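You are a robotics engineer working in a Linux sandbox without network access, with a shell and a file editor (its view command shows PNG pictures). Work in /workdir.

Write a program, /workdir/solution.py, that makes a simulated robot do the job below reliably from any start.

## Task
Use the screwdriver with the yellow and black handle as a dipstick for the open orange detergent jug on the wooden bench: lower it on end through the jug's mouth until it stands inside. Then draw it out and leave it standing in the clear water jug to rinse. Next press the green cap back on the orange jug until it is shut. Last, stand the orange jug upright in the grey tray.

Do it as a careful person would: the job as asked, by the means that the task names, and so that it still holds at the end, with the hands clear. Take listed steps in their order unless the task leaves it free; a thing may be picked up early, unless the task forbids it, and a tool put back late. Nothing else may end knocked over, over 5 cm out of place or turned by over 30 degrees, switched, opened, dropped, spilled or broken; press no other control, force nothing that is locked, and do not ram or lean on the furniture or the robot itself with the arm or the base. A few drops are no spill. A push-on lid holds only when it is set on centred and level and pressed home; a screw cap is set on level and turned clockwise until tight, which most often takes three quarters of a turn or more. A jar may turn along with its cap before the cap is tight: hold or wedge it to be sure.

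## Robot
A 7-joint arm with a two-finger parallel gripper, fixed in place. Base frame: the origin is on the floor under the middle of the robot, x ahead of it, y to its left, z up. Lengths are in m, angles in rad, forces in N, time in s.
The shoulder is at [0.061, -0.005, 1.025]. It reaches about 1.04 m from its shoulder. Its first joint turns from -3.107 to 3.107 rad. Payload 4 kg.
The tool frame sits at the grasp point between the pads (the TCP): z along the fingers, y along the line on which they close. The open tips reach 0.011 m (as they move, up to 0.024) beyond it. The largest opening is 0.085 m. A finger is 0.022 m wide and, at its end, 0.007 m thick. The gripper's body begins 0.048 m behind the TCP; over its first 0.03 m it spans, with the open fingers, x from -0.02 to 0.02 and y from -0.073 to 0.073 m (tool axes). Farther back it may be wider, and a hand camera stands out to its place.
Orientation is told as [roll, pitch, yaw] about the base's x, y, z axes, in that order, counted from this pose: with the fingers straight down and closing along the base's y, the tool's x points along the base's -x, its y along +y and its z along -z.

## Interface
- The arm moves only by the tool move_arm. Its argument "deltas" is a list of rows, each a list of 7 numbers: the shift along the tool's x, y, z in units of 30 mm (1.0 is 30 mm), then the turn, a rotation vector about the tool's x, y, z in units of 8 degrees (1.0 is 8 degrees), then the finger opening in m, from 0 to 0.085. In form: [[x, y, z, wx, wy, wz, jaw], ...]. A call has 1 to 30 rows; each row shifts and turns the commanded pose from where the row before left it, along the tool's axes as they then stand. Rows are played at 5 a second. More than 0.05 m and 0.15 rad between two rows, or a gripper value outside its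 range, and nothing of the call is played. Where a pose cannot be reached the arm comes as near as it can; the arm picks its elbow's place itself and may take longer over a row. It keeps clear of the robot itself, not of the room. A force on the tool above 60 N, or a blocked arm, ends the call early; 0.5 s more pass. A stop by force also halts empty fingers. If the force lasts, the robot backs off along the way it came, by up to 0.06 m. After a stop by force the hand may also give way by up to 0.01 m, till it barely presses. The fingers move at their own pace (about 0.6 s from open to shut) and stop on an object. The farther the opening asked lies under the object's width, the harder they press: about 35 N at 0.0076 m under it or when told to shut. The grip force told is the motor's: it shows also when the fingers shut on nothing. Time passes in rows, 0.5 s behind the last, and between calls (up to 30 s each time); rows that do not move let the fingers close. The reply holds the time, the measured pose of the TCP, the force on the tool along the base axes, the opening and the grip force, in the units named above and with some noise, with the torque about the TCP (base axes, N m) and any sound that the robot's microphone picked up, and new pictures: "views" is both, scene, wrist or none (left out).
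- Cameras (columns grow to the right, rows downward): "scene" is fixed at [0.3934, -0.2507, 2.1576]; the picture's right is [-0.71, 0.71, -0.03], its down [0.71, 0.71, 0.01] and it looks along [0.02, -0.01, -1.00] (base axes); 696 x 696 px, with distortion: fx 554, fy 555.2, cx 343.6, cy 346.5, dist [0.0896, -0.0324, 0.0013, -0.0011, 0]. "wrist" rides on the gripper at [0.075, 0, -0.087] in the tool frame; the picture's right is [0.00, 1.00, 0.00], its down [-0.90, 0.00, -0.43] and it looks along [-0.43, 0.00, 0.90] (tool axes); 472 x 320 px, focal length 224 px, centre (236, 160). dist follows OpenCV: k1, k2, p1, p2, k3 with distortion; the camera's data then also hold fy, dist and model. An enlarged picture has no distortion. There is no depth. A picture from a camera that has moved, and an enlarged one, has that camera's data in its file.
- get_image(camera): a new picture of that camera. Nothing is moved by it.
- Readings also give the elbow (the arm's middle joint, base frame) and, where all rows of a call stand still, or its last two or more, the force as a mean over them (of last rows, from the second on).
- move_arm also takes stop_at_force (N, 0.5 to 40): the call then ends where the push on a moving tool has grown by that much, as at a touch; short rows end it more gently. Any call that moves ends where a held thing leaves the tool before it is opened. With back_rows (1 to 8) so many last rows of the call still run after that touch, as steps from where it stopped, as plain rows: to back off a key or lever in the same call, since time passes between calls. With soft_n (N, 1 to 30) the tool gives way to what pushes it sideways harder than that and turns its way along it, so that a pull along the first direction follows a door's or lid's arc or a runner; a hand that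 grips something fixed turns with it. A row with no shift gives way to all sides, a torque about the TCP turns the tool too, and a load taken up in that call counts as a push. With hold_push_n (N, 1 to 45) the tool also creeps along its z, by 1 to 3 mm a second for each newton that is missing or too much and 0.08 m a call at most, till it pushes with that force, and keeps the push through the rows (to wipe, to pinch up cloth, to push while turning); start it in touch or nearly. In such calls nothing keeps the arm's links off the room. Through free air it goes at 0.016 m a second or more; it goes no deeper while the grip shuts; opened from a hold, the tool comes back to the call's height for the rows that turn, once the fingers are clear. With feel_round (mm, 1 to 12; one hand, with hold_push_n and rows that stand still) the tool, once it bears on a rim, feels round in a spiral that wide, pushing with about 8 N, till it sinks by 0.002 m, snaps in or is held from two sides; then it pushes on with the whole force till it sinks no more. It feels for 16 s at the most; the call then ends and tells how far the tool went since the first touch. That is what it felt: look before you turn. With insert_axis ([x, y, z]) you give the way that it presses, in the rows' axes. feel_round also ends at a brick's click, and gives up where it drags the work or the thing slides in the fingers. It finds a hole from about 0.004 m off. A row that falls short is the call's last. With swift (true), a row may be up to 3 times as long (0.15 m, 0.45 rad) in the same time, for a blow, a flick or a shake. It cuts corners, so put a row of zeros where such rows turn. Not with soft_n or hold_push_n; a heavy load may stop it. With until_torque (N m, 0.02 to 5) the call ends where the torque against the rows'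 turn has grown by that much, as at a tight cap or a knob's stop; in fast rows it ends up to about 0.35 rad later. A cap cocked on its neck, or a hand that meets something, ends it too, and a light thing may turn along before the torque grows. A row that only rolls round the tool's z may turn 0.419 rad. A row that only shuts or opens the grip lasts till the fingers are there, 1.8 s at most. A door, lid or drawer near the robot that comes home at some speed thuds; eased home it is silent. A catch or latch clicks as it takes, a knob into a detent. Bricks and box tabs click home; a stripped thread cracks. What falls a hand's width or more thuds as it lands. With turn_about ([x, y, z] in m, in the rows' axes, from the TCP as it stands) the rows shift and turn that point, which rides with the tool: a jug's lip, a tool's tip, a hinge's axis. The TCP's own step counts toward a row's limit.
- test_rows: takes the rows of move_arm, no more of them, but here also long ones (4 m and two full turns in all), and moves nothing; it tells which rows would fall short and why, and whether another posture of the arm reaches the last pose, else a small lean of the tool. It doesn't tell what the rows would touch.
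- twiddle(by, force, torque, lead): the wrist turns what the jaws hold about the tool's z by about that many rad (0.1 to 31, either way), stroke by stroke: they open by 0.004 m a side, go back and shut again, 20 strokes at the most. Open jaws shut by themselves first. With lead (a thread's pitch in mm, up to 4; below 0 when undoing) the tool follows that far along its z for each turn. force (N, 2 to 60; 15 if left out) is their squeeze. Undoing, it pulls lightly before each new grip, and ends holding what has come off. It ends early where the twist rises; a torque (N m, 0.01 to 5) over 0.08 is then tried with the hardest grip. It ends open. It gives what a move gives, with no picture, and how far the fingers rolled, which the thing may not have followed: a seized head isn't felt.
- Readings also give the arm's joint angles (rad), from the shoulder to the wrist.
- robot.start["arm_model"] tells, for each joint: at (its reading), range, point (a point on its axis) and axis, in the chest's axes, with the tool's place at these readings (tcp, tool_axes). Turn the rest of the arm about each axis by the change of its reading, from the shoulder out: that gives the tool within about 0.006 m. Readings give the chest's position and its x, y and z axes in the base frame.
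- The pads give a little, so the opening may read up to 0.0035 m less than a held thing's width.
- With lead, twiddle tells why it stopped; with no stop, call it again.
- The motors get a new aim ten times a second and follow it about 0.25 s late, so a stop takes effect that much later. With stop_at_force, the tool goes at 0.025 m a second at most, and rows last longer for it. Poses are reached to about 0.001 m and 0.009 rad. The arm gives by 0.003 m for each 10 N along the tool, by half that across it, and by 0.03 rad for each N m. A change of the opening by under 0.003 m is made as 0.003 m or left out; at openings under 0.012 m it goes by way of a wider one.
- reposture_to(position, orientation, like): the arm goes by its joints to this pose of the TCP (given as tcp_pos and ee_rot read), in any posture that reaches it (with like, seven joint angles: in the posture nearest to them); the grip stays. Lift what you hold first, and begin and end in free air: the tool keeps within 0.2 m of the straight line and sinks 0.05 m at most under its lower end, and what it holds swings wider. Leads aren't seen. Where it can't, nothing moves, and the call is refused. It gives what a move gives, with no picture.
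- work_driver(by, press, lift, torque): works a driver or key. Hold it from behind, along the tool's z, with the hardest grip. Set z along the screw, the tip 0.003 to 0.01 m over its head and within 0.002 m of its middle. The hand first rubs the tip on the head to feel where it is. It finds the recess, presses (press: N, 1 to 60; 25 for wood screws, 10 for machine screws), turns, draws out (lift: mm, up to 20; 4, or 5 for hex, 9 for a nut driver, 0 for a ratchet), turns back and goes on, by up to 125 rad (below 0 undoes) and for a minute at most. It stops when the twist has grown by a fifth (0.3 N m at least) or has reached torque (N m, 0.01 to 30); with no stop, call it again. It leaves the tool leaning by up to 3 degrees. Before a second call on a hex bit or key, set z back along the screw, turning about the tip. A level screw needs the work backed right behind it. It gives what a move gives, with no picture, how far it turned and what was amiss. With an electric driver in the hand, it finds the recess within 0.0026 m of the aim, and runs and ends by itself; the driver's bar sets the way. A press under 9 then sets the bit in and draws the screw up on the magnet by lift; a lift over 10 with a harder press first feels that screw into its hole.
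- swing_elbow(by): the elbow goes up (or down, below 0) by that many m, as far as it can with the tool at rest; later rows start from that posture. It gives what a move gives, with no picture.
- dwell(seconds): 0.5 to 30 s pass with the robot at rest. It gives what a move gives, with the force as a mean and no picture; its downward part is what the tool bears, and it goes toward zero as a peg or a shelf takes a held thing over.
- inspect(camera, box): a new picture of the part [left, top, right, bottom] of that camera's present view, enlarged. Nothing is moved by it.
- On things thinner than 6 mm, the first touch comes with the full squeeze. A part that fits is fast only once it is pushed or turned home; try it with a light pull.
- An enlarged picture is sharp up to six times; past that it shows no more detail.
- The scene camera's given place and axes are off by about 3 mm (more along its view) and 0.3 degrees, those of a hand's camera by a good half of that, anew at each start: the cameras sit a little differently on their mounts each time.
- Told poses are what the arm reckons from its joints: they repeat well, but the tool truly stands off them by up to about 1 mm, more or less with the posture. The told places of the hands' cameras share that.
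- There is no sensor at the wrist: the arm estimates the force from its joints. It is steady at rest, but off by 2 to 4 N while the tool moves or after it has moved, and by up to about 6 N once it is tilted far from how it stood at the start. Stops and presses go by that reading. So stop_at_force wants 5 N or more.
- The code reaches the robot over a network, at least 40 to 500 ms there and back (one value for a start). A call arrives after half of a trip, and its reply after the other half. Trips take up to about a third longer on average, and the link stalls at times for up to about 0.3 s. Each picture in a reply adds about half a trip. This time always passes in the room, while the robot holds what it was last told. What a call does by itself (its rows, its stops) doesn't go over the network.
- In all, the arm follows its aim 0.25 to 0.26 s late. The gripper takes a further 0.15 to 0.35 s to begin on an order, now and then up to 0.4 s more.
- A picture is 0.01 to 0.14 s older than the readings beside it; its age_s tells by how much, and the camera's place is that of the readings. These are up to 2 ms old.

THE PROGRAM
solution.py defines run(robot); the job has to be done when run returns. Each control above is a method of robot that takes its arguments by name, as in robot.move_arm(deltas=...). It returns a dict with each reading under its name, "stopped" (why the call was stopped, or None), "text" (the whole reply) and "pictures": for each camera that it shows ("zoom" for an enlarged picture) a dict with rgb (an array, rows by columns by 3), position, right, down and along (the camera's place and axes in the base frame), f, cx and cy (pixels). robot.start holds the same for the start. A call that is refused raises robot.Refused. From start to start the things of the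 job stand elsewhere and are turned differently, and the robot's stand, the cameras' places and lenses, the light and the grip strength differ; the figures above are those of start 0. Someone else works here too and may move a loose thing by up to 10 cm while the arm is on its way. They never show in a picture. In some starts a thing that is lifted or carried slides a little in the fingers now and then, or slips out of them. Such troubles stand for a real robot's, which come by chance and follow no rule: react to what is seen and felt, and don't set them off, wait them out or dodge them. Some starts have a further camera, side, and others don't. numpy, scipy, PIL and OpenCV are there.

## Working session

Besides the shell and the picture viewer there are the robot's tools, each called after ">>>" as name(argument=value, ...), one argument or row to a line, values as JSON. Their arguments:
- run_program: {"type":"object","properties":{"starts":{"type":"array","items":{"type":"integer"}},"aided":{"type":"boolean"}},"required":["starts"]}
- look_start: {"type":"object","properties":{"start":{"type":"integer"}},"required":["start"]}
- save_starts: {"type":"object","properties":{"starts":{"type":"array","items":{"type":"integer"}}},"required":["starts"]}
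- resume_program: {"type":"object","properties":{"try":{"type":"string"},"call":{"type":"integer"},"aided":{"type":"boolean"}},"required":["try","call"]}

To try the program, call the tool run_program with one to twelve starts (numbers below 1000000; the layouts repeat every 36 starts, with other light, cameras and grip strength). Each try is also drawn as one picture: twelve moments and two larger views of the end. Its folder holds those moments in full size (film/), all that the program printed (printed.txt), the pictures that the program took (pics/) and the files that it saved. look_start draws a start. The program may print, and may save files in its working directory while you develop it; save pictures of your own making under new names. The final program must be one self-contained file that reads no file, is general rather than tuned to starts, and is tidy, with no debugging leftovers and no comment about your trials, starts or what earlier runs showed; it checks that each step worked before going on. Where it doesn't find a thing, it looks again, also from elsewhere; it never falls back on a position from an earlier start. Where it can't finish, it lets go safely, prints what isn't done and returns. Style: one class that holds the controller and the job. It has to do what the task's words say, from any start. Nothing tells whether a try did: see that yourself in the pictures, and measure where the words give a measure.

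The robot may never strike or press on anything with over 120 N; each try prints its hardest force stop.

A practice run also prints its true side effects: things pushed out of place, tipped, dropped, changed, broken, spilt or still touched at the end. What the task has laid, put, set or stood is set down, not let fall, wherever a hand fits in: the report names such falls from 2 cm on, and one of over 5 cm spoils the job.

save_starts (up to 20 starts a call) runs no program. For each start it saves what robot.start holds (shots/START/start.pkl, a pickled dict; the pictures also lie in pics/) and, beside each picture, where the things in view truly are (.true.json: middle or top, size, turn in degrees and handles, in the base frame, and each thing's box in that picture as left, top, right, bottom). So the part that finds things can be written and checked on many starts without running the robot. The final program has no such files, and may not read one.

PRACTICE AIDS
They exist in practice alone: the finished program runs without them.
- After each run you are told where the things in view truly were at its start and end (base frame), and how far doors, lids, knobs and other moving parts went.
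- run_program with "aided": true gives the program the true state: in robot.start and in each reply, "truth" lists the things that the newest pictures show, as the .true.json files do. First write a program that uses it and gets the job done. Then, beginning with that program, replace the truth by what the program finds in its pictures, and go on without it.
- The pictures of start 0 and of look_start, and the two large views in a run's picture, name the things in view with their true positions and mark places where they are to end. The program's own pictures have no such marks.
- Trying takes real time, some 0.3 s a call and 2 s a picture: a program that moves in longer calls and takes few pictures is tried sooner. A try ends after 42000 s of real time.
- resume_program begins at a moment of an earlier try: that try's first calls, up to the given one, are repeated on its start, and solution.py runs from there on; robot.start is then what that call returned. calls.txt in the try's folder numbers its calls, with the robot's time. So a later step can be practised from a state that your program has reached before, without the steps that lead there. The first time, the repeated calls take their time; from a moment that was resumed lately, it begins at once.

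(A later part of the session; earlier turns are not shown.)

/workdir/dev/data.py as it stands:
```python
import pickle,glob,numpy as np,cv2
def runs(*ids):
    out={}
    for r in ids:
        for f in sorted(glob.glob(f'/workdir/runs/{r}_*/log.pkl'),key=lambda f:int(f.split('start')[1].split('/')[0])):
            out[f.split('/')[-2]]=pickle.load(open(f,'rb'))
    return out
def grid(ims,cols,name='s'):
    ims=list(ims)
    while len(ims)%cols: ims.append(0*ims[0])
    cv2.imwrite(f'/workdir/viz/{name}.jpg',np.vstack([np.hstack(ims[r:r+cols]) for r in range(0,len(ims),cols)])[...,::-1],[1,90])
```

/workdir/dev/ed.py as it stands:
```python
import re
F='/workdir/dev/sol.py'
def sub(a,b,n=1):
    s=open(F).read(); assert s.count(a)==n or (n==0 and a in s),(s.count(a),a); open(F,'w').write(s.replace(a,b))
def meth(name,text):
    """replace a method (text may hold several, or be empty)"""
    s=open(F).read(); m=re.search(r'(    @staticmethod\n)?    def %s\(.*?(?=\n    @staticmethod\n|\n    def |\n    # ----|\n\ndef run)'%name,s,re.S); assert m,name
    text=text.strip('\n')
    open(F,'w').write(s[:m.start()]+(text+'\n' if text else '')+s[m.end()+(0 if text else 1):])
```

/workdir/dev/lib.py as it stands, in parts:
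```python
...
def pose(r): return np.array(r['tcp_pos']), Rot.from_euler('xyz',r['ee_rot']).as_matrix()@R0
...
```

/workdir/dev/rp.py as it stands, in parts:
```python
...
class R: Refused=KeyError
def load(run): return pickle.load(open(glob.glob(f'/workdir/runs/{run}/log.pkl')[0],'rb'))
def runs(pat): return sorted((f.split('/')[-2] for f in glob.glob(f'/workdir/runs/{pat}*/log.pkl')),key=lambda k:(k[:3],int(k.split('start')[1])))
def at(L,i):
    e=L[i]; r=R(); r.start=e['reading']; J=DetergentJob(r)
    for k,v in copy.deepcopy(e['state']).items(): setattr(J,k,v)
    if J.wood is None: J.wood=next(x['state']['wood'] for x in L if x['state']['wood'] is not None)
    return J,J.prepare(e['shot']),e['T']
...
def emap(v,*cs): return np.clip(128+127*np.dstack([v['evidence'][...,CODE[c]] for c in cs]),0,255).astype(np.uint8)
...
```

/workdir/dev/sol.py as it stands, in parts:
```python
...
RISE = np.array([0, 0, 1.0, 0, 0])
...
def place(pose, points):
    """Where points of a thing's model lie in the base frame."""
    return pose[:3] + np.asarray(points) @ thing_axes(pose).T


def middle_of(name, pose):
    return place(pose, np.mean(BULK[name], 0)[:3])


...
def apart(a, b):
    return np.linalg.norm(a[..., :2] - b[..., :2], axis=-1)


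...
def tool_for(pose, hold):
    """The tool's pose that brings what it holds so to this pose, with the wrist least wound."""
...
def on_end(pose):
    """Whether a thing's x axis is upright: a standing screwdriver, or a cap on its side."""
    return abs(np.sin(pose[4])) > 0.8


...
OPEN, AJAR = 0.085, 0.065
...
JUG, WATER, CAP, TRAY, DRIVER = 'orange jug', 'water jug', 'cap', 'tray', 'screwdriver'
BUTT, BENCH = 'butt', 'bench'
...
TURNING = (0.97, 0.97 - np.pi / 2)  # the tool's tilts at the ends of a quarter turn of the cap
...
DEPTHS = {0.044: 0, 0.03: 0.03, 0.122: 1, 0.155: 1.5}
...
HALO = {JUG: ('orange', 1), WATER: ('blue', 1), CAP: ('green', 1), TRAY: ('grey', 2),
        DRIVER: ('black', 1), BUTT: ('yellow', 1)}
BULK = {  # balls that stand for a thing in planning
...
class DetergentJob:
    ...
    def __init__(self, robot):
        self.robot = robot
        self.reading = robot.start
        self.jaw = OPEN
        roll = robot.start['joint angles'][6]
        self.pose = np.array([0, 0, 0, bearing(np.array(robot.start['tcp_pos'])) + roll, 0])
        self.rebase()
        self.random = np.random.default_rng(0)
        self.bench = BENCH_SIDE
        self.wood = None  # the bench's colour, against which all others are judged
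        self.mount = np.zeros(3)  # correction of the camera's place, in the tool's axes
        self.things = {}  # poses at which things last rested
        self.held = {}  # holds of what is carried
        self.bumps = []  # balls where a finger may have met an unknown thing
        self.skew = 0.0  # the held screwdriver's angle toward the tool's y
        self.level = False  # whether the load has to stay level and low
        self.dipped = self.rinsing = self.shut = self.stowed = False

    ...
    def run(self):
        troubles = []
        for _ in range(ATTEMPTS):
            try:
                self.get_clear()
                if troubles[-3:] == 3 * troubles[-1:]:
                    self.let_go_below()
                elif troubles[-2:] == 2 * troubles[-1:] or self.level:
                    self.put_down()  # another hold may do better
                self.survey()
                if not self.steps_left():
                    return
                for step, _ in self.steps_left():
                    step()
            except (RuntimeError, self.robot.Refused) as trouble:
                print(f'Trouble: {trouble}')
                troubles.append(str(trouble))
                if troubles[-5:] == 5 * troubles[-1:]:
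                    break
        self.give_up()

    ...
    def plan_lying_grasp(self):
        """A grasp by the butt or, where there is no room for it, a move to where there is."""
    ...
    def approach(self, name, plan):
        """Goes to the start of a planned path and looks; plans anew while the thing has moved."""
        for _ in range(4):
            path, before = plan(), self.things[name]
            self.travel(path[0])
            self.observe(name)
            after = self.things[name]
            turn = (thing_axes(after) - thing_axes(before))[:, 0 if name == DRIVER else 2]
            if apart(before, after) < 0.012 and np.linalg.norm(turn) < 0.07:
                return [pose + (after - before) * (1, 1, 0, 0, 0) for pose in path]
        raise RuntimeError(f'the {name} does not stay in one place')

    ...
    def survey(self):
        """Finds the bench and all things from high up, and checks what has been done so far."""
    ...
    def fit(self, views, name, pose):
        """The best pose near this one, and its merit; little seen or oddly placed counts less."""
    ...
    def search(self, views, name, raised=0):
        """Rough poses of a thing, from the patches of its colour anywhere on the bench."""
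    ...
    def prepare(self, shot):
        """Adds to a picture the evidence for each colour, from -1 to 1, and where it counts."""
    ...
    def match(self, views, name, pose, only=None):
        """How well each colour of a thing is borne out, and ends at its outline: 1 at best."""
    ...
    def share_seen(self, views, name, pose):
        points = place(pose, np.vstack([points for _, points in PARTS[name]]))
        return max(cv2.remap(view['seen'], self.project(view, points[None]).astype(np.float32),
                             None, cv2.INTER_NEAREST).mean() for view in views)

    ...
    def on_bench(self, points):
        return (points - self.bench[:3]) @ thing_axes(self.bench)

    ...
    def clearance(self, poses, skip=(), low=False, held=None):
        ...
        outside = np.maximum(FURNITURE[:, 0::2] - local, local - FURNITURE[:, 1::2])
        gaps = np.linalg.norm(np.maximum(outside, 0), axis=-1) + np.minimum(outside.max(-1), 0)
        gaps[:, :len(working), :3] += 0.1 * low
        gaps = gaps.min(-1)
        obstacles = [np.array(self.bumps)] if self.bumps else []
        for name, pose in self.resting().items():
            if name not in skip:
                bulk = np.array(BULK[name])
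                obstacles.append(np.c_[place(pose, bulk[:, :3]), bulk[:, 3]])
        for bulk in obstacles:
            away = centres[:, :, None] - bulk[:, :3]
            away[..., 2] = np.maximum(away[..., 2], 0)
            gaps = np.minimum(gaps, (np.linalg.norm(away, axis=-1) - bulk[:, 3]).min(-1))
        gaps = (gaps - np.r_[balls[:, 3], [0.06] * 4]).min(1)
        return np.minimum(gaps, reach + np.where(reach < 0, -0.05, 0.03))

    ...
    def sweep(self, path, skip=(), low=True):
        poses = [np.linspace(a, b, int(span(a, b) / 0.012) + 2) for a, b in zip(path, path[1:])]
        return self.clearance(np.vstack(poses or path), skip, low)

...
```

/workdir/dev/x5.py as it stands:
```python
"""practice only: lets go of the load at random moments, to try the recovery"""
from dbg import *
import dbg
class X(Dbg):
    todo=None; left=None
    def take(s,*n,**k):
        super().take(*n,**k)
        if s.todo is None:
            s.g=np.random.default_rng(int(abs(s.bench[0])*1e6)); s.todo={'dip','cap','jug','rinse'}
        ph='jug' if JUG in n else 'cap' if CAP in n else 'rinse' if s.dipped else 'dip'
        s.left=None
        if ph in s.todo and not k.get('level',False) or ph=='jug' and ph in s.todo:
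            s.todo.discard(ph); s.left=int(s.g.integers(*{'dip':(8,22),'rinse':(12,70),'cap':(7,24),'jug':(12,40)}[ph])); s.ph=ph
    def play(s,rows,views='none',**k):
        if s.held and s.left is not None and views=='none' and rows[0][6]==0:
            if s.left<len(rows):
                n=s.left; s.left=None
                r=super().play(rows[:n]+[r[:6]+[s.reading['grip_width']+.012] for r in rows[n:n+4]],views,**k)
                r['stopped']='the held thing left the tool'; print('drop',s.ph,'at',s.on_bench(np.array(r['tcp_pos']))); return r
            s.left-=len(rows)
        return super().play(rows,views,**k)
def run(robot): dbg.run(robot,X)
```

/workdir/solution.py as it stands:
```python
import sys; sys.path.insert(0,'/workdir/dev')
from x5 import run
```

View /workdir/viz/s.jpg

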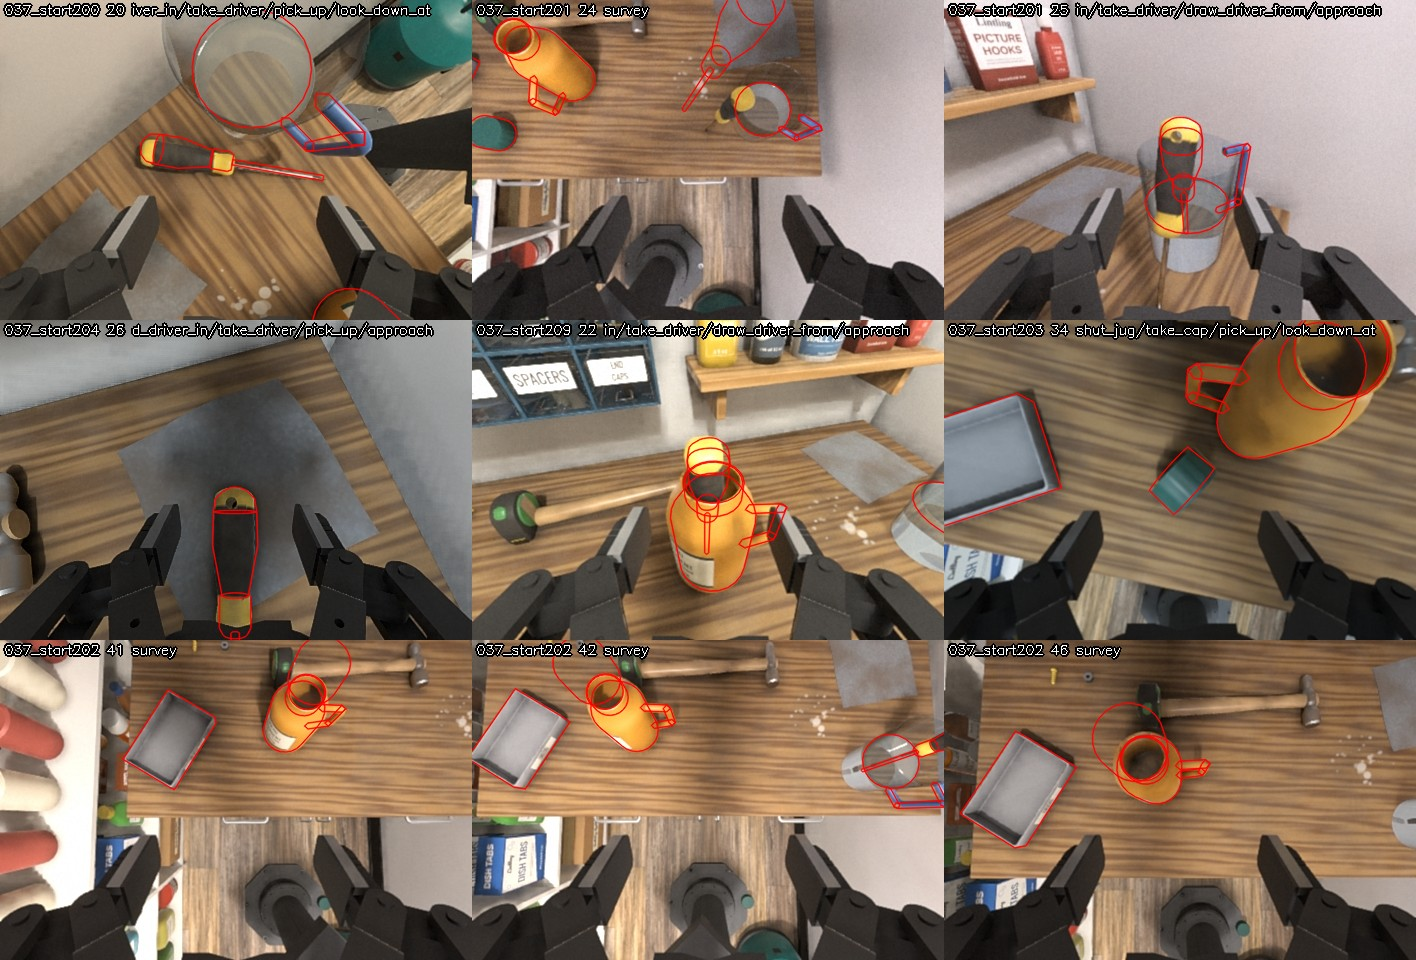

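```bash
cd /workdir
python - <<'E'
import re,glob
for f in sorted(glob.glob('runs/0*/log.txt')):
    L=open(f).read().splitlines(); tg=None; last=''
    for l in L:
        if ' grip 0 ' in l: tg=int(l.split()[0]); last='lift'
        elif ' mv ' in l: last=l.split()[2]
        elif 'STOP stopped in row' in l and 'left the tool' in l and tg: print(f[5:-8],int(l.split()[0])-tg,'s row',l.split()[5],'after',last[-45:])
E
cd dev; cat > j3.py <<'E'
from rp import *
L=load('037_start204')
for i in (25,26):
    J,v,T=at(L,i); p=J.things[DRIVER]; m,p=J.fit([v],DRIVER,p); print(m,J.on_bench(middle_of(DRIVER,p)),J.share_seen([v],DRIVER,p),J.match([v],DRIVER,p),[round(J.match([v],DRIVER,p,c),2) for c in('yellow','black','steel')])
grid([emap(v,'yellow','black','steel')],1)
E
timeout 60 python j3.py
```

```text
012_start23 6 s row 11: after stow_jug
012_start23 2 s row 7: after lift
012_start25 5 s row 7: after ip/stand_driver_in/take_driver/pick_up_driver
012_start25 4 s row 7: after _driver_in/take_driver/draw_driver_from/lower
017_start30 4 s row 7: after stow_jug
017_start35 6 s row 6: after shut_jug/take_cap
019_start34 4 s row 7: after dip/stand_driver_in/take_driver/pick_up
019_start36 2 s row 7: after lift
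019_start37 4 s row 6: after _driver_in/take_driver/draw_driver_from/lower
019_start41 4 s row 6: after stow_jug
021_start44 1 s row 5: after lift
021_start47 2 s row 4: after lift
021_start47 3 s row 4: after lift
022_start52 5 s row 11: after stow_jug
022_start56 4 s row 6: after shut_jug/take_cap
027_start75 5 s row 5: after stow_jug
027_start85 2 s row 7: after lift
033_start101 3 s row 7: after lift
034_start77 96 s row 9: after survey/travel
037_start202 1 s row 5: after lift
037_start207 7 s row 17: after dip/stand_driver_in/take_driver
0.4860358684408501 [ 0.248 -0.348  0.015] 1.0 0.4860358684408501 [np.float64(0.81), np.float64(0.9), np.float64(0.44)]
-0.14757628124693234 [ 0.25  -0.348  0.015] 0.6979166666666666 -0.14757628124693234 [np.float64(0.63), np.float64(0.86), np.float64(-1.0)]
```

```bash
cd /workdir/dev; cat > j4.py <<'E'
"""merits of false lying-driver candidates for several halo weights"""
from rp import *
F=[];Tr=[]
for r in runs(sys.argv[1]):
    L=load(r); i=0
    while i<len(L):
        n=3 if L[i]['tag']=='survey' and i+2<len(L) and L[i+2]['tag']=='survey' else 1
        if (n==3 or 'driver' in L[i]['tag']) and DRIVER not in L[i]['shot']['held'] and i+n<len(L):
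            J,_,_=at(L,i+n); J.held={}; V=[J.prepare(L[k]['shot']) for k in range(i,i+n)]; t=J.things.get(DRIVER)
            if t is not None:
              for p in J.search(V,DRIVER):
                m,p=J.fit(V,DRIVER,p); ms=[m]
                for w in (.5,.3): HALO[DRIVER]=('black',w); ms.append(J.fit(V,DRIVER,p)[0])
                HALO[DRIVER]=('black',1)
                (Tr if apart(p,t)<.015 and not on_end(t) else F).append((*np.round(ms,2).tolist(),r[9:],i,bool(on_end(t)),round(float(apart(p,t)),2)))
        i+=n
print('true lowest',sorted(Tr)[:6],len(Tr)); print('false highest'); [print(x) for x in sorted(F,key=lambda x:-x[2])[:9]]
E
(timeout 560 python j4.py 027 > /tmp/a.txt 2>&1 &); timeout 560 python j4.py 037; sleep 20; cat /tmp/a.txt
```

```text
true lowest [(-0.15, 0.3, 0.48, '204', 26, False, 0.0), (0.04, 0.42, 0.58, '204', 31, False, 0.0), (0.04, 0.43, 0.58, '204', 41, False, 0.0), (0.1, 0.48, 0.63, '204', 36, False, 0.0), (0.33, 0.34, 0.35, '207', 20, False, 0.01), (0.42, 0.67, 0.77, '204', 30, False, 0.0)] 118
false highest
(1.05, 1.06, 1.06, '203', 4, False, 0.07)
(1.01, 1.02, 1.02, '203', 12, False, 0.04)
(0.98, 0.98, 0.98, '206', 4, False, 0.09)
(0.96, 0.96, 0.96, '204', 13, False, 0.06)
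(0.96, 0.96, 0.96, '207', 4, False, 0.17)
(0.94, 0.95, 0.95, '206', 12, False, 0.14)
(0.9, 0.93, 0.93, '208', 12, False, 0.17)
(0.88, 0.91, 0.92, '207', 20, False, 0.1)
(0.89, 0.89, 0.89, '201', 4, False, 0.02)
true lowest [(0.39, 0.42, 0.43, '77', 4, False, 0.01), (0.67, 0.68, 0.69, '81', 0, False, 0.0), (0.69, 0.69, 0.69, '78', 0, False, 0.0), (0.69, 0.69, 0.69, '78', 6, False, 0.0), (0.69, 0.69, 0.69, '83', 4, False, 0.0), (0.7, 0.7, 0.7, '81', 4, False, 0.0)] 53
false highest
(1.05, 1.05, 1.05, '84', 4, False, 0.24)
(1.02, 1.03, 1.04, '76', 4, False, 0.11)
(1.03, 1.03, 1.03, '77', 4, False, 0.09)
(1.01, 1.02, 1.03, '82', 4, False, 0.11)
(1.01, 1.02, 1.02, '79', 4, False, 0.05)
(1.01, 1.02, 1.02, '86', 4, False, 0.13)
(0.94, 0.94, 0.94, '81', 5, False, 0.13)
(0.89, 0.89, 0.89, '85', 9, False, 0.09)
(0.88, 0.89, 0.89, '85', 32, True, 0.03)
```

```bash
cd /workdir/dev; python - <<'E'
s=open('j4.py').read()
s=s.replace("              for p in J.search(V,DRIVER):\n                m,p=J.fit(V,DRIVER,p); ms=[m]","              fits=[J.fit(V,DRIVER,p) for p in J.search(V,DRIVER)]\n              if fits and max(f[0] for f in fits)>.6 and not (on_end(t) and apart(t,max(fits,key=lambda f:f[0])[1])<.1): t=max(fits,key=lambda f:f[0])[1]\n              for m,p in fits:\n                ms=[m]")
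s=s.replace("[:9]]","[:7]]").replace("print('true lowest',sorted(Tr)[:6],len(Tr)); ","").replace("(Tr if apart(p,t)<.015 and not on_end(t) else F)","(Tr if apart(p,t)<.015 and not on_end(t) or on_end(t) and apart(p,t)<.1 else F)")
open('j4.py','w').write(s)
E
(timeout 560 python j4.py 027 > /tmp/a.txt 2>&1 &); timeout 560 python j4.py 037; sleep 5; cat /tmp/a.txt
```

```text
false highest
(0.67, 0.68, 0.68, '200', 20, False, 0.09)
(0.67, 0.68, 0.68, '200', 24, False, 0.09)
(0.66, 0.67, 0.67, '200', 28, False, 0.09)
(0.66, 0.67, 0.67, '200', 32, False, 0.09)
(0.64, 0.65, 0.66, '208', 3, False, 0.09)
(0.55, 0.62, 0.65, '200', 21, False, 0.09)
(0.58, 0.63, 0.65, '200', 29, False, 0.09)
false highest
(0.69, 0.69, 0.69, '76', 0, False, 0.09)
(0.68, 0.69, 0.69, '77', 3, False, 0.09)
(0.67, 0.68, 0.68, '79', 3, False, 0.09)
(0.68, 0.68, 0.68, '81', 6, False, 0.09)
(0.65, 0.66, 0.66, '76', 3, False, 0.09)
(0.5, 0.66, 0.66, '77', 5, False, 0.09)
(0.65, 0.66, 0.66, '82', 3, False, 0.09)
```

```bash
cd /workdir/dev; sed -i 's/or on_end(t) and apart(p,t)<.1 else F/or apart(p,t)<.11 else F/; s/\[:7\]\]/[:4]]/' j4.py; (timeout 560 python j4.py 027 > /tmp/a.txt 2>&1 &); timeout 560 python j4.py 037; sleep 5; cat /tmp/a.txt
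```

```text
false highest
(0.41, 0.44, 0.45, '205', 27, False, 0.14)
(0.16, 0.28, 0.33, '207', 56, True, 0.13)
(0.13, 0.26, 0.31, '207', 47, True, 0.12)
(0.08, 0.17, 0.21, '201', 38, True, 0.2)
false highest
(0.04, 0.15, 0.19, '81', 0, False, 0.71)
(0.02, 0.07, 0.09, '76', 4, False, 0.12)
(0.07, 0.09, 0.09, '86', 10, True, 0.25)
(-0.09, -0.03, -0.0, '84', 11, True, 0.13)
```

```bash
cd /workdir/dev; python - <<'E'
from ed import *
sub("DRIVER: ('black', 1), BUTT","DRIVER: ('black', 0.35), BUTT")
sub('''            if apart(before, after) < 0.012 and np.linalg.norm(turn) < 0.07:
''','''            stands = name == DRIVER and on_end(before) and on_end(after)  # its lean is uncertain
            if apart(before, after) < 0.012 and (stands or np.linalg.norm(turn) < 0.07):
''')
E
cat > j5.py <<'E'
from rp import *
L=load('037_start200'); J,v,T=at(L,21); J.reading['grip_width']=AJAR; pose=J.things[DRIVER]; R=[]
print(J.on_bench(pose[:3]),J.on_bench(J.things[WATER][:3]))
for skew,depth,turn,tilt in itertools.product((0,.5,-.5,.8,-.8),DEPTHS,(0,np.pi),(0,.2,-.2,.45,.7)):
    g=tool_for(np.r_[place(pose,(-depth,0,0)),pose[3]+turn+skew,tilt],np.array([0,0,.011,0,0])); p=[g+.06*RISE,g]
    R.append((round(J.sweep(p,[DRIVER]).min(),3),skew,depth,round(turn),tilt,round(J.sweep(p,[DRIVER,WATER]).min(),3)))
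for r in sorted(R)[::-1][:7]: print([float(x) for x in r])
L=load('037_start203'); J,v,T=at(L,35); J.reading['grip_width']=OPEN; pose=J.things[CAP]; R=[]
middle=place(pose,(0,0,.019)); print(apart(middle,J.things[JUG]))
for skew,turn,tilt in itertools.product((0,.3,-.3,.6,-.6),(0,np.pi),(*TURNING,-.3,0,.3,.6)):
    g=tool_for(np.r_[middle,pose[3]+turn+skew,tilt],np.zeros(5)); p=[g+.06*RISE,g]
    R.append((round(J.sweep(p,[CAP]).min(),3),skew,round(turn),round(tilt,2),round(J.sweep(p,[CAP,JUG]).min(),3)))
for r in sorted(R)[::-1][:6]+sorted(x for x in R if x[1]==0)[::-1][:3]: print([float(x) for x in r])
E
timeout 100 python j5.py; cat fake2.py fake3.py
```

```text
[ 0.206 -0.475  0.015] [ 0.069 -0.458  0.   ]
[-0.002, -0.8, 0.03, 0.0, 0.7, 0.051]
[-0.004, -0.8, 0.03, 0.0, 0.45, 0.063]
[-0.005, -0.8, 0.044, 0.0, 0.7, 0.048]
[-0.009, 0.0, 0.03, 0.0, 0.2, 0.049]
[-0.01, -0.8, 0.03, 3.0, -0.2, 0.049]
[-0.01, -0.8, 0.03, 0.0, 0.2, 0.033]
[-0.011, -0.8, 0.044, 0.0, 0.45, 0.063]
0.12141848804581745
[0.021, -0.6, 3.0, 0.6, 0.068]
[0.019, -0.6, 3.0, 0.97, 0.036]
[0.017, -0.6, 3.0, 0.3, 0.078]
[0.015, 0.6, 0.0, 0.97, 0.036]
[0.014, -0.3, 3.0, 0.97, 0.036]
[0.01, 0.6, 3.0, -0.6, 0.036]
[0.002, 0.0, 3.0, -0.3, 0.056]
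[0.002, 0.0, 0.0, 0.3, 0.078]
[-0.0, 0.0, 3.0, 0.0, 0.081]
"""offline: the driver moved by the other worker, also right up to other things; only the pick + dip is planned"""
from fake import *
import fake
def trial(i,seed,who=DRIVER,near=True):
    f=Fake(i); g=np.random.default_rng(seed*100+i); f.bench=f.B
    for _ in range(400):
        p=f.T[who]+np.r_[heading(g.uniform(0,7))*g.uniform(.04,.1),g.normal()*.25,0]
        b=np.array(BULK[who]); b[:,3]-=.002; P=place(p,b[:,:3]); L=f.on_bench(P)
        if (L[:,0]-b[:,3]*.5).min()<0 or (L[:,0]+b[:,3]).max()>.29 or (abs(L[:,1])+b[:,3]).max()>.52: continue
        def gap(m):
            B=np.array(BULK[m]); B=B[:1] if m in(JUG,WATER) else B
            return (apart(P[:,None],place(f.T[m],B[:,:3]))-b[:,3:]-B[:,3]+.002).min()
        d=min(gap(m) for m in THINGS if m!=who)
        if d>.002 and (d<.03 or not near): break
    else: return None
    f.T[who]=p; f.bench=BENCH_SIDE
    try:
        f.survey(); f.dip()
        if who!=DRIVER: f.rinse(); f.shut_jug(); f.stow_jug()
    except RuntimeError as e: return (i,seed,round(d,3),str(e),f.notes)
    return (i,seed,round(d,3),'',f.notes)
if __name__=='__main__':
    who=dict(d=DRIVER,c=CAP,j=JUG,w=WATER,t=TRAY)[sys.argv[1]]; n=bad=0; t=time.time()
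    for seed in map(int,sys.argv[2:]):
        for i in range(36):
            r=trial(i,seed,who)
            if r is None: continue
            n+=1
            if r[3] or os.environ.get('ALL'): print(*r,flush=True)
            bad+=bool(r[3])
    print(bad,'of',n,'%.0fs'%(time.time()-t))
"""offline: upright cap lying close round the jug; only cap pick + capping are planned"""
from fake import *
import traceback
n=bad=0; t=time.time()
for i in range(int(sys.argv[1]),36,2):
    g=np.random.default_rng(i)
    for k in range(4):
        f=Fake(i); f.bench=f.B; a=g.uniform(0,7); gap=g.uniform(.002,.03)
        p=np.r_[f.T[JUG][:3]+heading(a)*(.048+.036+gap),0,0]; L=f.on_bench(p[:3])
        if not .03<L[0]<.25 or np.cos(a-f.T[JUG][3])>.8: continue
        f.T[CAP]=p; f.T[DRIVER]=np.r_[f.T[WATER][:3]+(0,0,.205),0,1.4]; f.bench=BENCH_SIDE; n+=1
        try: f.survey(); f.shut_jug()
        except RuntimeError as e:
            bad+=1; print(i,'dir %.0f gap %.0f in %.2f'%(np.degrees(wrap(a-bearing(p))),gap*1e3,L[0]),e,[x.name for x in traceback.extract_tb(e.__traceback__)][-3:],flush=True)
print(bad,'of',n,'%.0fs'%(time.time()-t))
```

```bash
cd /workdir/dev; python - <<'E'
from ed import *
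sub('''        self.bumps = []  # balls where''','''        self.leeway = 0.0  # taken off the things' generous bulks where a step finds no room
        self.bumps = []  # balls where''')
sub('''                    step()
            except (RuntimeError, self.robot.Refused) as trouble:
                print(f'Trouble: {trouble}')
                troubles.append(str(trouble))
''','''                    step()
                    self.leeway = 0.0
            except (RuntimeError, self.robot.Refused) as trouble:
                print(f'Trouble: {trouble}')
                troubles.append(str(trouble))
                if 'room' in troubles[-1]:
                    self.leeway = min(self.leeway + 0.006, 0.012)
''')
sub("np.c_[place(pose, bulk[:, :3]), bulk[:, 3]])\n        for bulk","np.c_[place(pose, bulk[:, :3]), bulk[:, 3] - self.leeway])\n        for bulk")
E
awk 'length>100' sol.py
printf "import sys; sys.path.insert(0,'/workdir/dev')\nfrom x9 import run\n" > ../solution.py; echo '["dipped"]' > x9.json
for p in 200:144 204:214 209:177 203:286; do s=${p%:*}; awk -v t=${p#*:} -v s=$s '$2>t{print s,$0; exit}' ../runs/037_start$s/calls.txt; done
```

```text
200 66 146.6 s move_arm
204 91 216.6 s move_arm
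209 76 179.8 s move_arm
203 131 287.9 s move_arm
```

>>> resume_program(
  try="037_start200",
  call=66,
  aided=true,
)

```text
start 200: the program ran to its end; ended at 307 s after 66 calls; force stops 0; side effects: none; picture: runs/038_start200/film.png
truly, at the start (base frame, m): flat screwdriver middle [0.228, -0.412, 0.895], turned -135.0 degrees; detergent jug middle [0.325, -0.478, 0.962], turned -47.0 degrees; water jug middle [0.062, -0.597, 0.955], turned 51.0 degrees; odds and ends tray middle [0.665, -0.035, 0.895], turned -57.0 degrees; detergent jug cap middle [0.483, -0.172, 0.899], turned 135.0 degrees; hose washers drawer middle [0.652, -0.498, 1.224], slid to 0.0 (shut 0.0, open 0.105)
truly, at the end (base frame, m): flat screwdriver middle [0.125, -0.621, 0.893], turned 90.0 degrees; detergent jug middle [0.325, -0.478, 0.962], turned -47.0 degrees; water jug middle [0.061, -0.597, 0.955], turned 51.0 degrees; odds and ends tray middle [0.665, -0.035, 0.895], turned -57.0 degrees; gray shop rag middle [0.298, -0.767, 0.881], its own corners [[0.275, -0.641, 0.883], [0.174, -0.786, 0.881], [0.319, -0.888, 0.881], [0.42, -0.743, 0.881]], 100% lying open; sandpaper drawer middle [0.267, -0.55, 0.75], slid to 0.0 (shut 0.0, open 0.32); wall filler tub middle [0.452, -0.738, 1.111], turned -136.0 degrees; hammer middle [0.553, -0.483, 0.896], turned -132.0 degrees; dry lube can middle [0.513, -0.67, 1.156], turned -144.0 degrees
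truly, parts that move: hose washers drawer slides from 0 (shut) to 105 (open) mm: 0 at the start, 0 to 0 on the way, 0 at the end; tap seals drawer slides from 0 (shut) to 105 (open) mm: 0 at the start, 0 to 0 on the way, 0 at the end; wire nuts drawer slides from 0 (shut) to 105 (open) mm: 0 at the start, 0 to 0 on the way, 0 at the end; flat washers drawer slides from 0 (shut) to 105 (open) mm: 0 at the start, 0 to 0 on the way, 0 at the end; shelf pins drawer slides from 0 (shut) to 105 (open) mm: 0 at the start, 0 to 0 on the way, 0 at the end; bumpers drawer slides from 0 (shut) to 105 (open) mm: -0 at the start, -0 to -0 on the way, -0 at the end; cable clips drawer slides from 0 (shut) to 105 (open) mm: -0 at the start, -0 to -0 on the way, -0 at the end; eye screws drawer slides from 0 (shut) to 105 (open) mm: 0 at the start, 0 to 0 on the way, 0 at the end
190 Trouble: no room to take the screwdriver
219 Trouble: no room to take the screwdriver
248 Trouble: no room to take the screwdriver
278 Trouble: no room to take the screwdriver
305 Trouble: no room to take the screwdriver
307 Not done: standing the screwdriver in the water jug
307 Not done: pressing the cap shut
307 Not done: standing the orange jug in the tray
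```

>>> resume_program(
  try="037_start204",
  call=91,
  aided=true,
)

```text
start 204: the program ran to its end; ended at 429 s after 109 calls; force stops 0; side effects: none; picture: runs/039_start204/film.png
truly, at the start (base frame, m): flat screwdriver middle [0.313, -0.529, 0.895], turned -180.0 degrees; detergent jug middle [0.512, -0.489, 0.962], turned -41.0 degrees; water jug middle [0.098, -0.728, 0.955], turned 128.0 degrees; odds and ends tray middle [0.712, -0.264, 0.895], turned -155.0 degrees
truly, at the end (base frame, m): flat screwdriver middle [0.096, -0.766, 0.989], turned 58.0 degrees; detergent jug middle [0.719, -0.272, 0.966], turned -7.0 degrees; water jug middle [0.098, -0.729, 0.955], turned 128.0 degrees; odds and ends tray middle [0.712, -0.264, 0.895], turned -155.0 degrees
truly, parts that move: sandpaper drawer slides from 0 (shut) to 320 (open) mm: 0 at the start, 0 to 0 on the way, 0 at the end; end caps drawer slides from 0 (shut) to 105 (open) mm: 0 at the start, 0 to 0 on the way, 0 at the end; brass screws drawer slides from 0 (shut) to 105 (open) mm: 0 at the start, 0 to 0 on the way, 0 at the end; machine bolts drawer slides from 0 (shut) to 105 (open) mm: 0 at the start, 0 to 0 on the way, 0 at the end; wall plugs drawer slides from 0 (shut) to 105 (open) mm: -0 at the start, -0 to -0 on the way, -0 at the end; hose washers drawer slides from 0 (shut) to 105 (open) mm: 0 at the start, 0 to 0 on the way, 0 at the end; eye screws drawer slides from 0 (shut) to 105 (open) mm: 0 at the start, 0 to 0 on the way, 0 at the end; flat washers drawer slides from 0 (shut) to 105 (open) mm: 0 at the start, 0 to 0 on the way, 0 at the end
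```

>>> resume_program(
  try="037_start209",
  call=76,
  aided=true,
)

```text
start 209: the program ran to its end; ended at 421 s after 106 calls; force stops 0; side effects: none; picture: runs/040_start209/film.png
truly, at the start (base frame, m): flat screwdriver middle [0.424, -0.287, 0.895], turned -165.0 degrees; detergent jug middle [0.485, -0.46, 0.962], turned -141.0 degrees; water jug middle [0.212, -0.655, 0.955], turned -130.0 degrees; odds and ends tray middle [0.688, -0.077, 0.895], turned 132.0 degrees
truly, at the end (base frame, m): flat screwdriver middle [0.211, -0.665, 0.987], turned 76.0 degrees; detergent jug middle [0.68, -0.09, 0.966], turned -86.0 degrees; water jug middle [0.212, -0.657, 0.955], turned -132.0 degrees; odds and ends tray middle [0.688, -0.077, 0.895], turned 132.0 degrees
truly, parts that move: hex nuts drawer slides from 0 (shut) to 105 (open) mm: 0 at the start, 0 to 0 on the way, 0 at the end; tap seals drawer slides from 0 (shut) to 105 (open) mm: 0 at the start, 0 to 0 on the way, 0 at the end; wall plugs drawer slides from 0 (shut) to 105 (open) mm: -0 at the start, -0 to -0 on the way, -0 at the end; hose washers drawer slides from 0 (shut) to 105 (open) mm: 0 at the start, 0 to 0 on the way, 0 at the end; driver drawer slides from 0 (shut) to 320 (open) mm: 0 at the start, 0 to 0 on the way, 0 at the end; end caps drawer slides from 0 (shut) to 105 (open) mm: 0 at the start, 0 to 0 on the way, 0 at the end; spacers drawer slides from 0 (shut) to 105 (open) mm: -0 at the start, -0 to -0 on the way, -0 at the end; brass screws drawer slides from 0 (shut) to 105 (open) mm: 0 at the start, 0 to 0 on the way, 0 at the end
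```

```bash
cd /workdir/dev; cp sol.py sol_v9.py; cat > j5.py <<'E'
from rp import *
L=load('038_start200'); i=[k for k,e in enumerate(L) if 'look_down' in e['tag']][2]
J,v,T=at(L,i+1); J.reading=dict(J.reading,grip_width=AJAR); J.leeway=.012; pose=J.things[DRIVER]; R=[]
print(J.on_bench(pose[:3]),J.on_bench(J.things[WATER][:3]),pose,T[DRIVER],J.things[WATER],T[WATER])
for skew,depth,turn,tilt in itertools.product((0,.5,-.5,.8,-.8),(.02,*DEPTHS),(0,np.pi),(0,.2,-.2,.45,.7)):
    g=tool_for(np.r_[place(pose,(-depth,0,0)),pose[3]+turn+skew,tilt],np.array([0,0,.011,0,0])); p=[g+.06*RISE,g]
    R.append((round(J.sweep(p,[DRIVER]).min(),3),skew,depth,round(turn),tilt,round(J.sweep(p,[DRIVER,WATER]).min(),3)))
for r in sorted(R)[::-1][:12]: print([float(x) for x in r])
try: print(J.plan_lying_grasp())
except RuntimeError as e: print(e)
E
timeout 100 python j5.py
```

```text
[ 0.205 -0.477  0.015] [ 0.072 -0.46   0.   ] [ 0.123 -0.725  0.895  4.667  0.   ] [ 0.127 -0.725  0.898 -1.554  0.05 ] [ 0.041 -0.618  0.88   0.901  0.   ] [ 0.047 -0.614  0.88   0.89   0.   ]
[0.012, -0.8, 0.02, 0.0, 0.7, 0.051]
[0.007, 0.0, 0.02, 0.0, 0.2, 0.039]
[0.007, -0.8, 0.03, 0.0, 0.7, 0.051]
[0.007, -0.8, 0.02, 0.0, 0.45, 0.056]
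[0.005, -0.8, 0.03, 0.0, 0.45, 0.063]
[0.004, -0.8, 0.044, 0.0, 0.7, 0.051]
[0.003, -0.8, 0.02, 3.0, -0.2, 0.04]
[0.003, -0.8, 0.02, 0.0, 0.2, 0.024]
[0.0, -0.8, 0.155, 0.0, 0.7, 0.022]
[-0.0, -0.8, 0.155, 0.0, 0.45, 0.063]
[-0.001, 0.0, 0.03, 0.0, 0.2, 0.047]
[-0.001, -0.8, 0.155, 3.0, -0.2, 0.049]
no room to take the screwdriver
```

```bash
cd /workdir/dev; python - <<'E'
from ed import *
sub("min(self.leeway + 0.006, 0.012)","min(self.leeway + 0.006, 0.018)")
E
cat > x9.py <<'E'
"""resume with empty hands; the dip counts as done, and the rinse where the screwdriver stands in the water"""
from dbg import *
import dbg
class X(Dbg):
    def run(s):
        s.dipped=s.rinsing=True
        s.survey(); super().run()
def run(robot): dbg.run(robot,X)
E
```

```text
(no output)
```

>>> resume_program(
  try="037_start200",
  call=66,
  aided=true,
)

```text
start 200: the program ran to its end; ended at 489 s after 156 calls; force stops 0; side effects: none; picture: runs/041_start200/film.png
truly, at the start (base frame, m): flat screwdriver middle [0.228, -0.412, 0.895], turned -135.0 degrees; detergent jug middle [0.325, -0.478, 0.962], turned -47.0 degrees; water jug middle [0.062, -0.597, 0.955], turned 51.0 degrees; odds and ends tray middle [0.665, -0.035, 0.895], turned -57.0 degrees; detergent jug cap middle [0.483, -0.172, 0.899], turned 135.0 degrees; hose washers drawer middle [0.652, -0.498, 1.224], slid to 0.0 (shut 0.0, open 0.105)
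truly, at the end (base frame, m): flat screwdriver middle [0.029, -0.614, 0.988], turned 69.0 degrees; detergent jug middle [0.671, -0.027, 0.966], turned 89.0 degrees; water jug middle [0.059, -0.579, 0.955], turned 63.0 degrees; odds and ends tray middle [0.665, -0.035, 0.895], turned -57.0 degrees
truly, parts that move: hose washers drawer slides from 0 (shut) to 105 (open) mm: 0 at the start, 0 to 0 on the way, 0 at the end; tap seals drawer slides from 0 (shut) to 105 (open) mm: 0 at the start, 0 to 0 on the way, 0 at the end; wire nuts drawer slides from 0 (shut) to 105 (open) mm: 0 at the start, 0 to 0 on the way, 0 at the end; flat washers drawer slides from 0 (shut) to 105 (open) mm: 0 at the start, 0 to 0 on the way, 0 at the end; shelf pins drawer slides from 0 (shut) to 105 (open) mm: 0 at the start, 0 to 0 on the way, 0 at the end; bumpers drawer slides from 0 (shut) to 105 (open) mm: -0 at the start, -0 to -0 on the way, -0 at the end; cable clips drawer slides from 0 (shut) to 105 (open) mm: -0 at the start, -0 to -0 on the way, -0 at the end; eye screws drawer slides from 0 (shut) to 105 (open) mm: 0 at the start, 0 to 0 on the way, 0 at the end
191 Trouble: no room to take the screwdriver
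228 Trouble: no room to take the screwdriver
258 Trouble: no room to take the screwdriver
```

>>> resume_program(
  try="037_start203",
  call=131,
  aided=true,
)

```text
start 203: the program ran to its end; ended at 638 s after 173 calls; force stops 0; side effects: jug/cap tipped; picture: runs/042_start203/film.png
truly, at the start (base frame, m): flat screwdriver middle [0.312, -0.477, 0.895], turned -172.0 degrees; detergent jug middle [0.555, -0.419, 0.962], turned 44.0 degrees; water jug middle [0.127, -0.616, 0.955], turned 57.0 degrees; odds and ends tray middle [0.689, -0.105, 0.895], turned 74.0 degrees; detergent jug cap middle [0.544, -0.234, 0.899], turned 135.0 degrees
truly, at the end (base frame, m): flat screwdriver middle [0.106, -0.654, 0.988], turned 62.0 degrees; detergent jug middle [0.555, -0.419, 0.962], turned 44.0 degrees; water jug middle [0.127, -0.616, 0.955], turned 57.0 degrees; odds and ends tray middle [0.689, -0.105, 0.895], turned 74.0 degrees; detergent jug cap middle [0.493, -0.259, 0.916], turned 101.0 degrees; driver drawer middle [0.621, -0.267, 0.75], slid to 0.0 (shut 0.0, open 0.32); tape measure middle [0.729, -0.417, 0.913], turned 135.0 degrees; fender washer middle [0.797, -0.385, 1.07], turned -130.0 degrees; bumper middle [0.743, -0.439, 1.141], turned -127.0 degrees; spacers drawer middle [0.707, -0.513, 1.084], slid to -0.0 (shut 0.0, open 0.105); large plugs drawer middle [0.762, -0.458, 1.084], slid to 0.0 (shut 0.0, open 0.105); stray hex nut middle [0.813, -0.389, 0.884], turned 135.0 degrees; end caps drawer middle [0.652, -0.568, 1.084], slid to 0.0 (shut 0.0, open 0.105); fender washers drawer middle [0.817, -0.403, 1.084], slid to 0.0 (shut 0.0, open 0.105); eye screws drawer middle [0.707, -0.513, 1.154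], slid to 0.0 (shut 0.0, open 0.105); hammer middle [0.614, -0.545, 0.896], turned -132.0 degrees
truly, parts that move: machine bolts drawer slides from 0 (shut) to 105 (open) mm: 0 at the start, 0 to 0 on the way, 0 at the end; wire nuts drawer slides from 0 (shut) to 105 (open) mm: 0 at the start, 0 to 0 on the way, 0 at the end; hex nuts drawer slides from 0 (shut) to 105 (open) mm: 0 at the start, 0 to 0 on the way, 0 at the end; tap seals drawer slides from 0 (shut) to 105 (open) mm: 0 at the start, 0 to 0 on the way, 0 at the end; long screws drawer slides from 0 (shut) to 105 (open) mm: 0 at the start, 0 to 0 on the way, 0 at the end; felt pads drawer slides from 0 (shut) to 105 (open) mm: -0 at the start, -0 to -0 on the way, -0 at the end; cable clips drawer slides from 0 (shut) to 105 (open) mm: -0 at the start, -0 to -0 on the way, -0 at the end; wall plugs drawer slides from 0 (shut) to 105 (open) mm: -0 at the start, -0 to -0 on the way, -0 at the end
346 Trouble: no pose of the arm has room
391 Trouble: the fingers missed the cap
442 Trouble: the fingers missed the cap
536 Trouble: the fingers missed the cap
581 Trouble: the fingers missed the cap
637 Trouble: the fingers missed the cap
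638 Not done: pressing the cap shut
638 Not done: standing the orange jug in the tray
```

```bash
cd /workdir; grep -A6 "pick_up/approach$" runs/042_start203/log.txt | grep "PIC\|loc cap\| grip 0 \|mv shut_jug/take_cap/pick_up \|TROUBLE" | cut -c1-150 | head -40
```

```text
385 PIC 11 shut_jug/take_cap/pick_up/approach
385   loc cap True [ 0.51  -0.317  0.916  3.39   1.571] moved [2 0 0] err [-16  -2  19] 92
387  mv shut_jug/take_cap/pick_up [ 0.533 -0.312  0.916  0.215  0.   ] 1 err [-6  6 54] [1.4, 0.3, 0.1] 0.0853 
389  grip 0 0.0 12.2
391 TROUBLE Trouble: the fingers missed the cap
437 PIC 16 shut_jug/take_cap/pick_up/approach
437   loc cap True [ 0.508 -0.308  0.916  3.375  1.571] moved [2 0 0] err [-16  -2  19] 93
439  mv shut_jug/take_cap/pick_up [ 0.531 -0.304  0.916  0.196  0.   ] 1 err [-4  4 37] [1.6, -0.5, 0.6] 0.085 
441  grip 0 0.0544 22.0
442 TROUBLE Trouble: the fingers missed the cap
497 PIC 21 shut_jug/take_cap/pick_up/approach
497   loc cap True [ 0.507 -0.304  0.916  3.322  1.571] moved [2 0 0] err [-17  -2  19] 91
500  mv shut_jug/take_cap/pick_up [ 0.531 -0.299  0.916  0.177  0.   ] 1 err [-1  2  0] [1.1, -0.1, -0.3] 0.0853 
502  grip 0 0.0731 21.5
503  mv shut_jug/take_cap/pick_up [ 0.531 -0.299  0.956  0.177  0.   ] 1 err [ -1   2 -33] [1.7, 0.0, 0.2] 0.0731 
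532 PIC 23 shut_jug/take_cap/pick_up/approach
532   loc cap True [ 0.477 -0.261  0.916  0.203 -1.571] moved [2 0 0] err [-16  -2  19] -89
533  mv shut_jug/take_cap/pick_up [ 0.5   -0.256  0.916  0.23  -0.601] 1 err [-9  5 76] [2.0, 0.0, 0.7] 0.0853 
534  grip 0 0.0 17.6
536 TROUBLE Trouble: the fingers missed the cap
577 PIC 28 shut_jug/take_cap/pick_up/approach
577   loc cap True [ 0.477 -0.262  0.916  0.256 -1.571] moved [2 0 0] err [-16  -3  19] -86
578  mv shut_jug/take_cap/pick_up [ 0.501 -0.257  0.916  0.222 -0.601] 1 err [-10   5  75] [1.5, -1.4, 0.6] 0.0853 
580  grip 0 0.0 16.5
581 TROUBLE Trouble: the fingers missed the cap
632 PIC 33 shut_jug/take_cap/pick_up/approach
632   loc cap True [ 0.477 -0.262  0.916  0.226 -1.571] moved [2 0 0] err [-16  -3  19] -88
634  mv shut_jug/take_cap/pick_up [ 0.501 -0.256  0.916  0.218 -0.601] 1 err [-10   5  74] [1.0, -0.5, 0.9] 0.0853 
636  grip 0 0.0 16.2
637 TROUBLE Trouble: the fingers missed the cap
```

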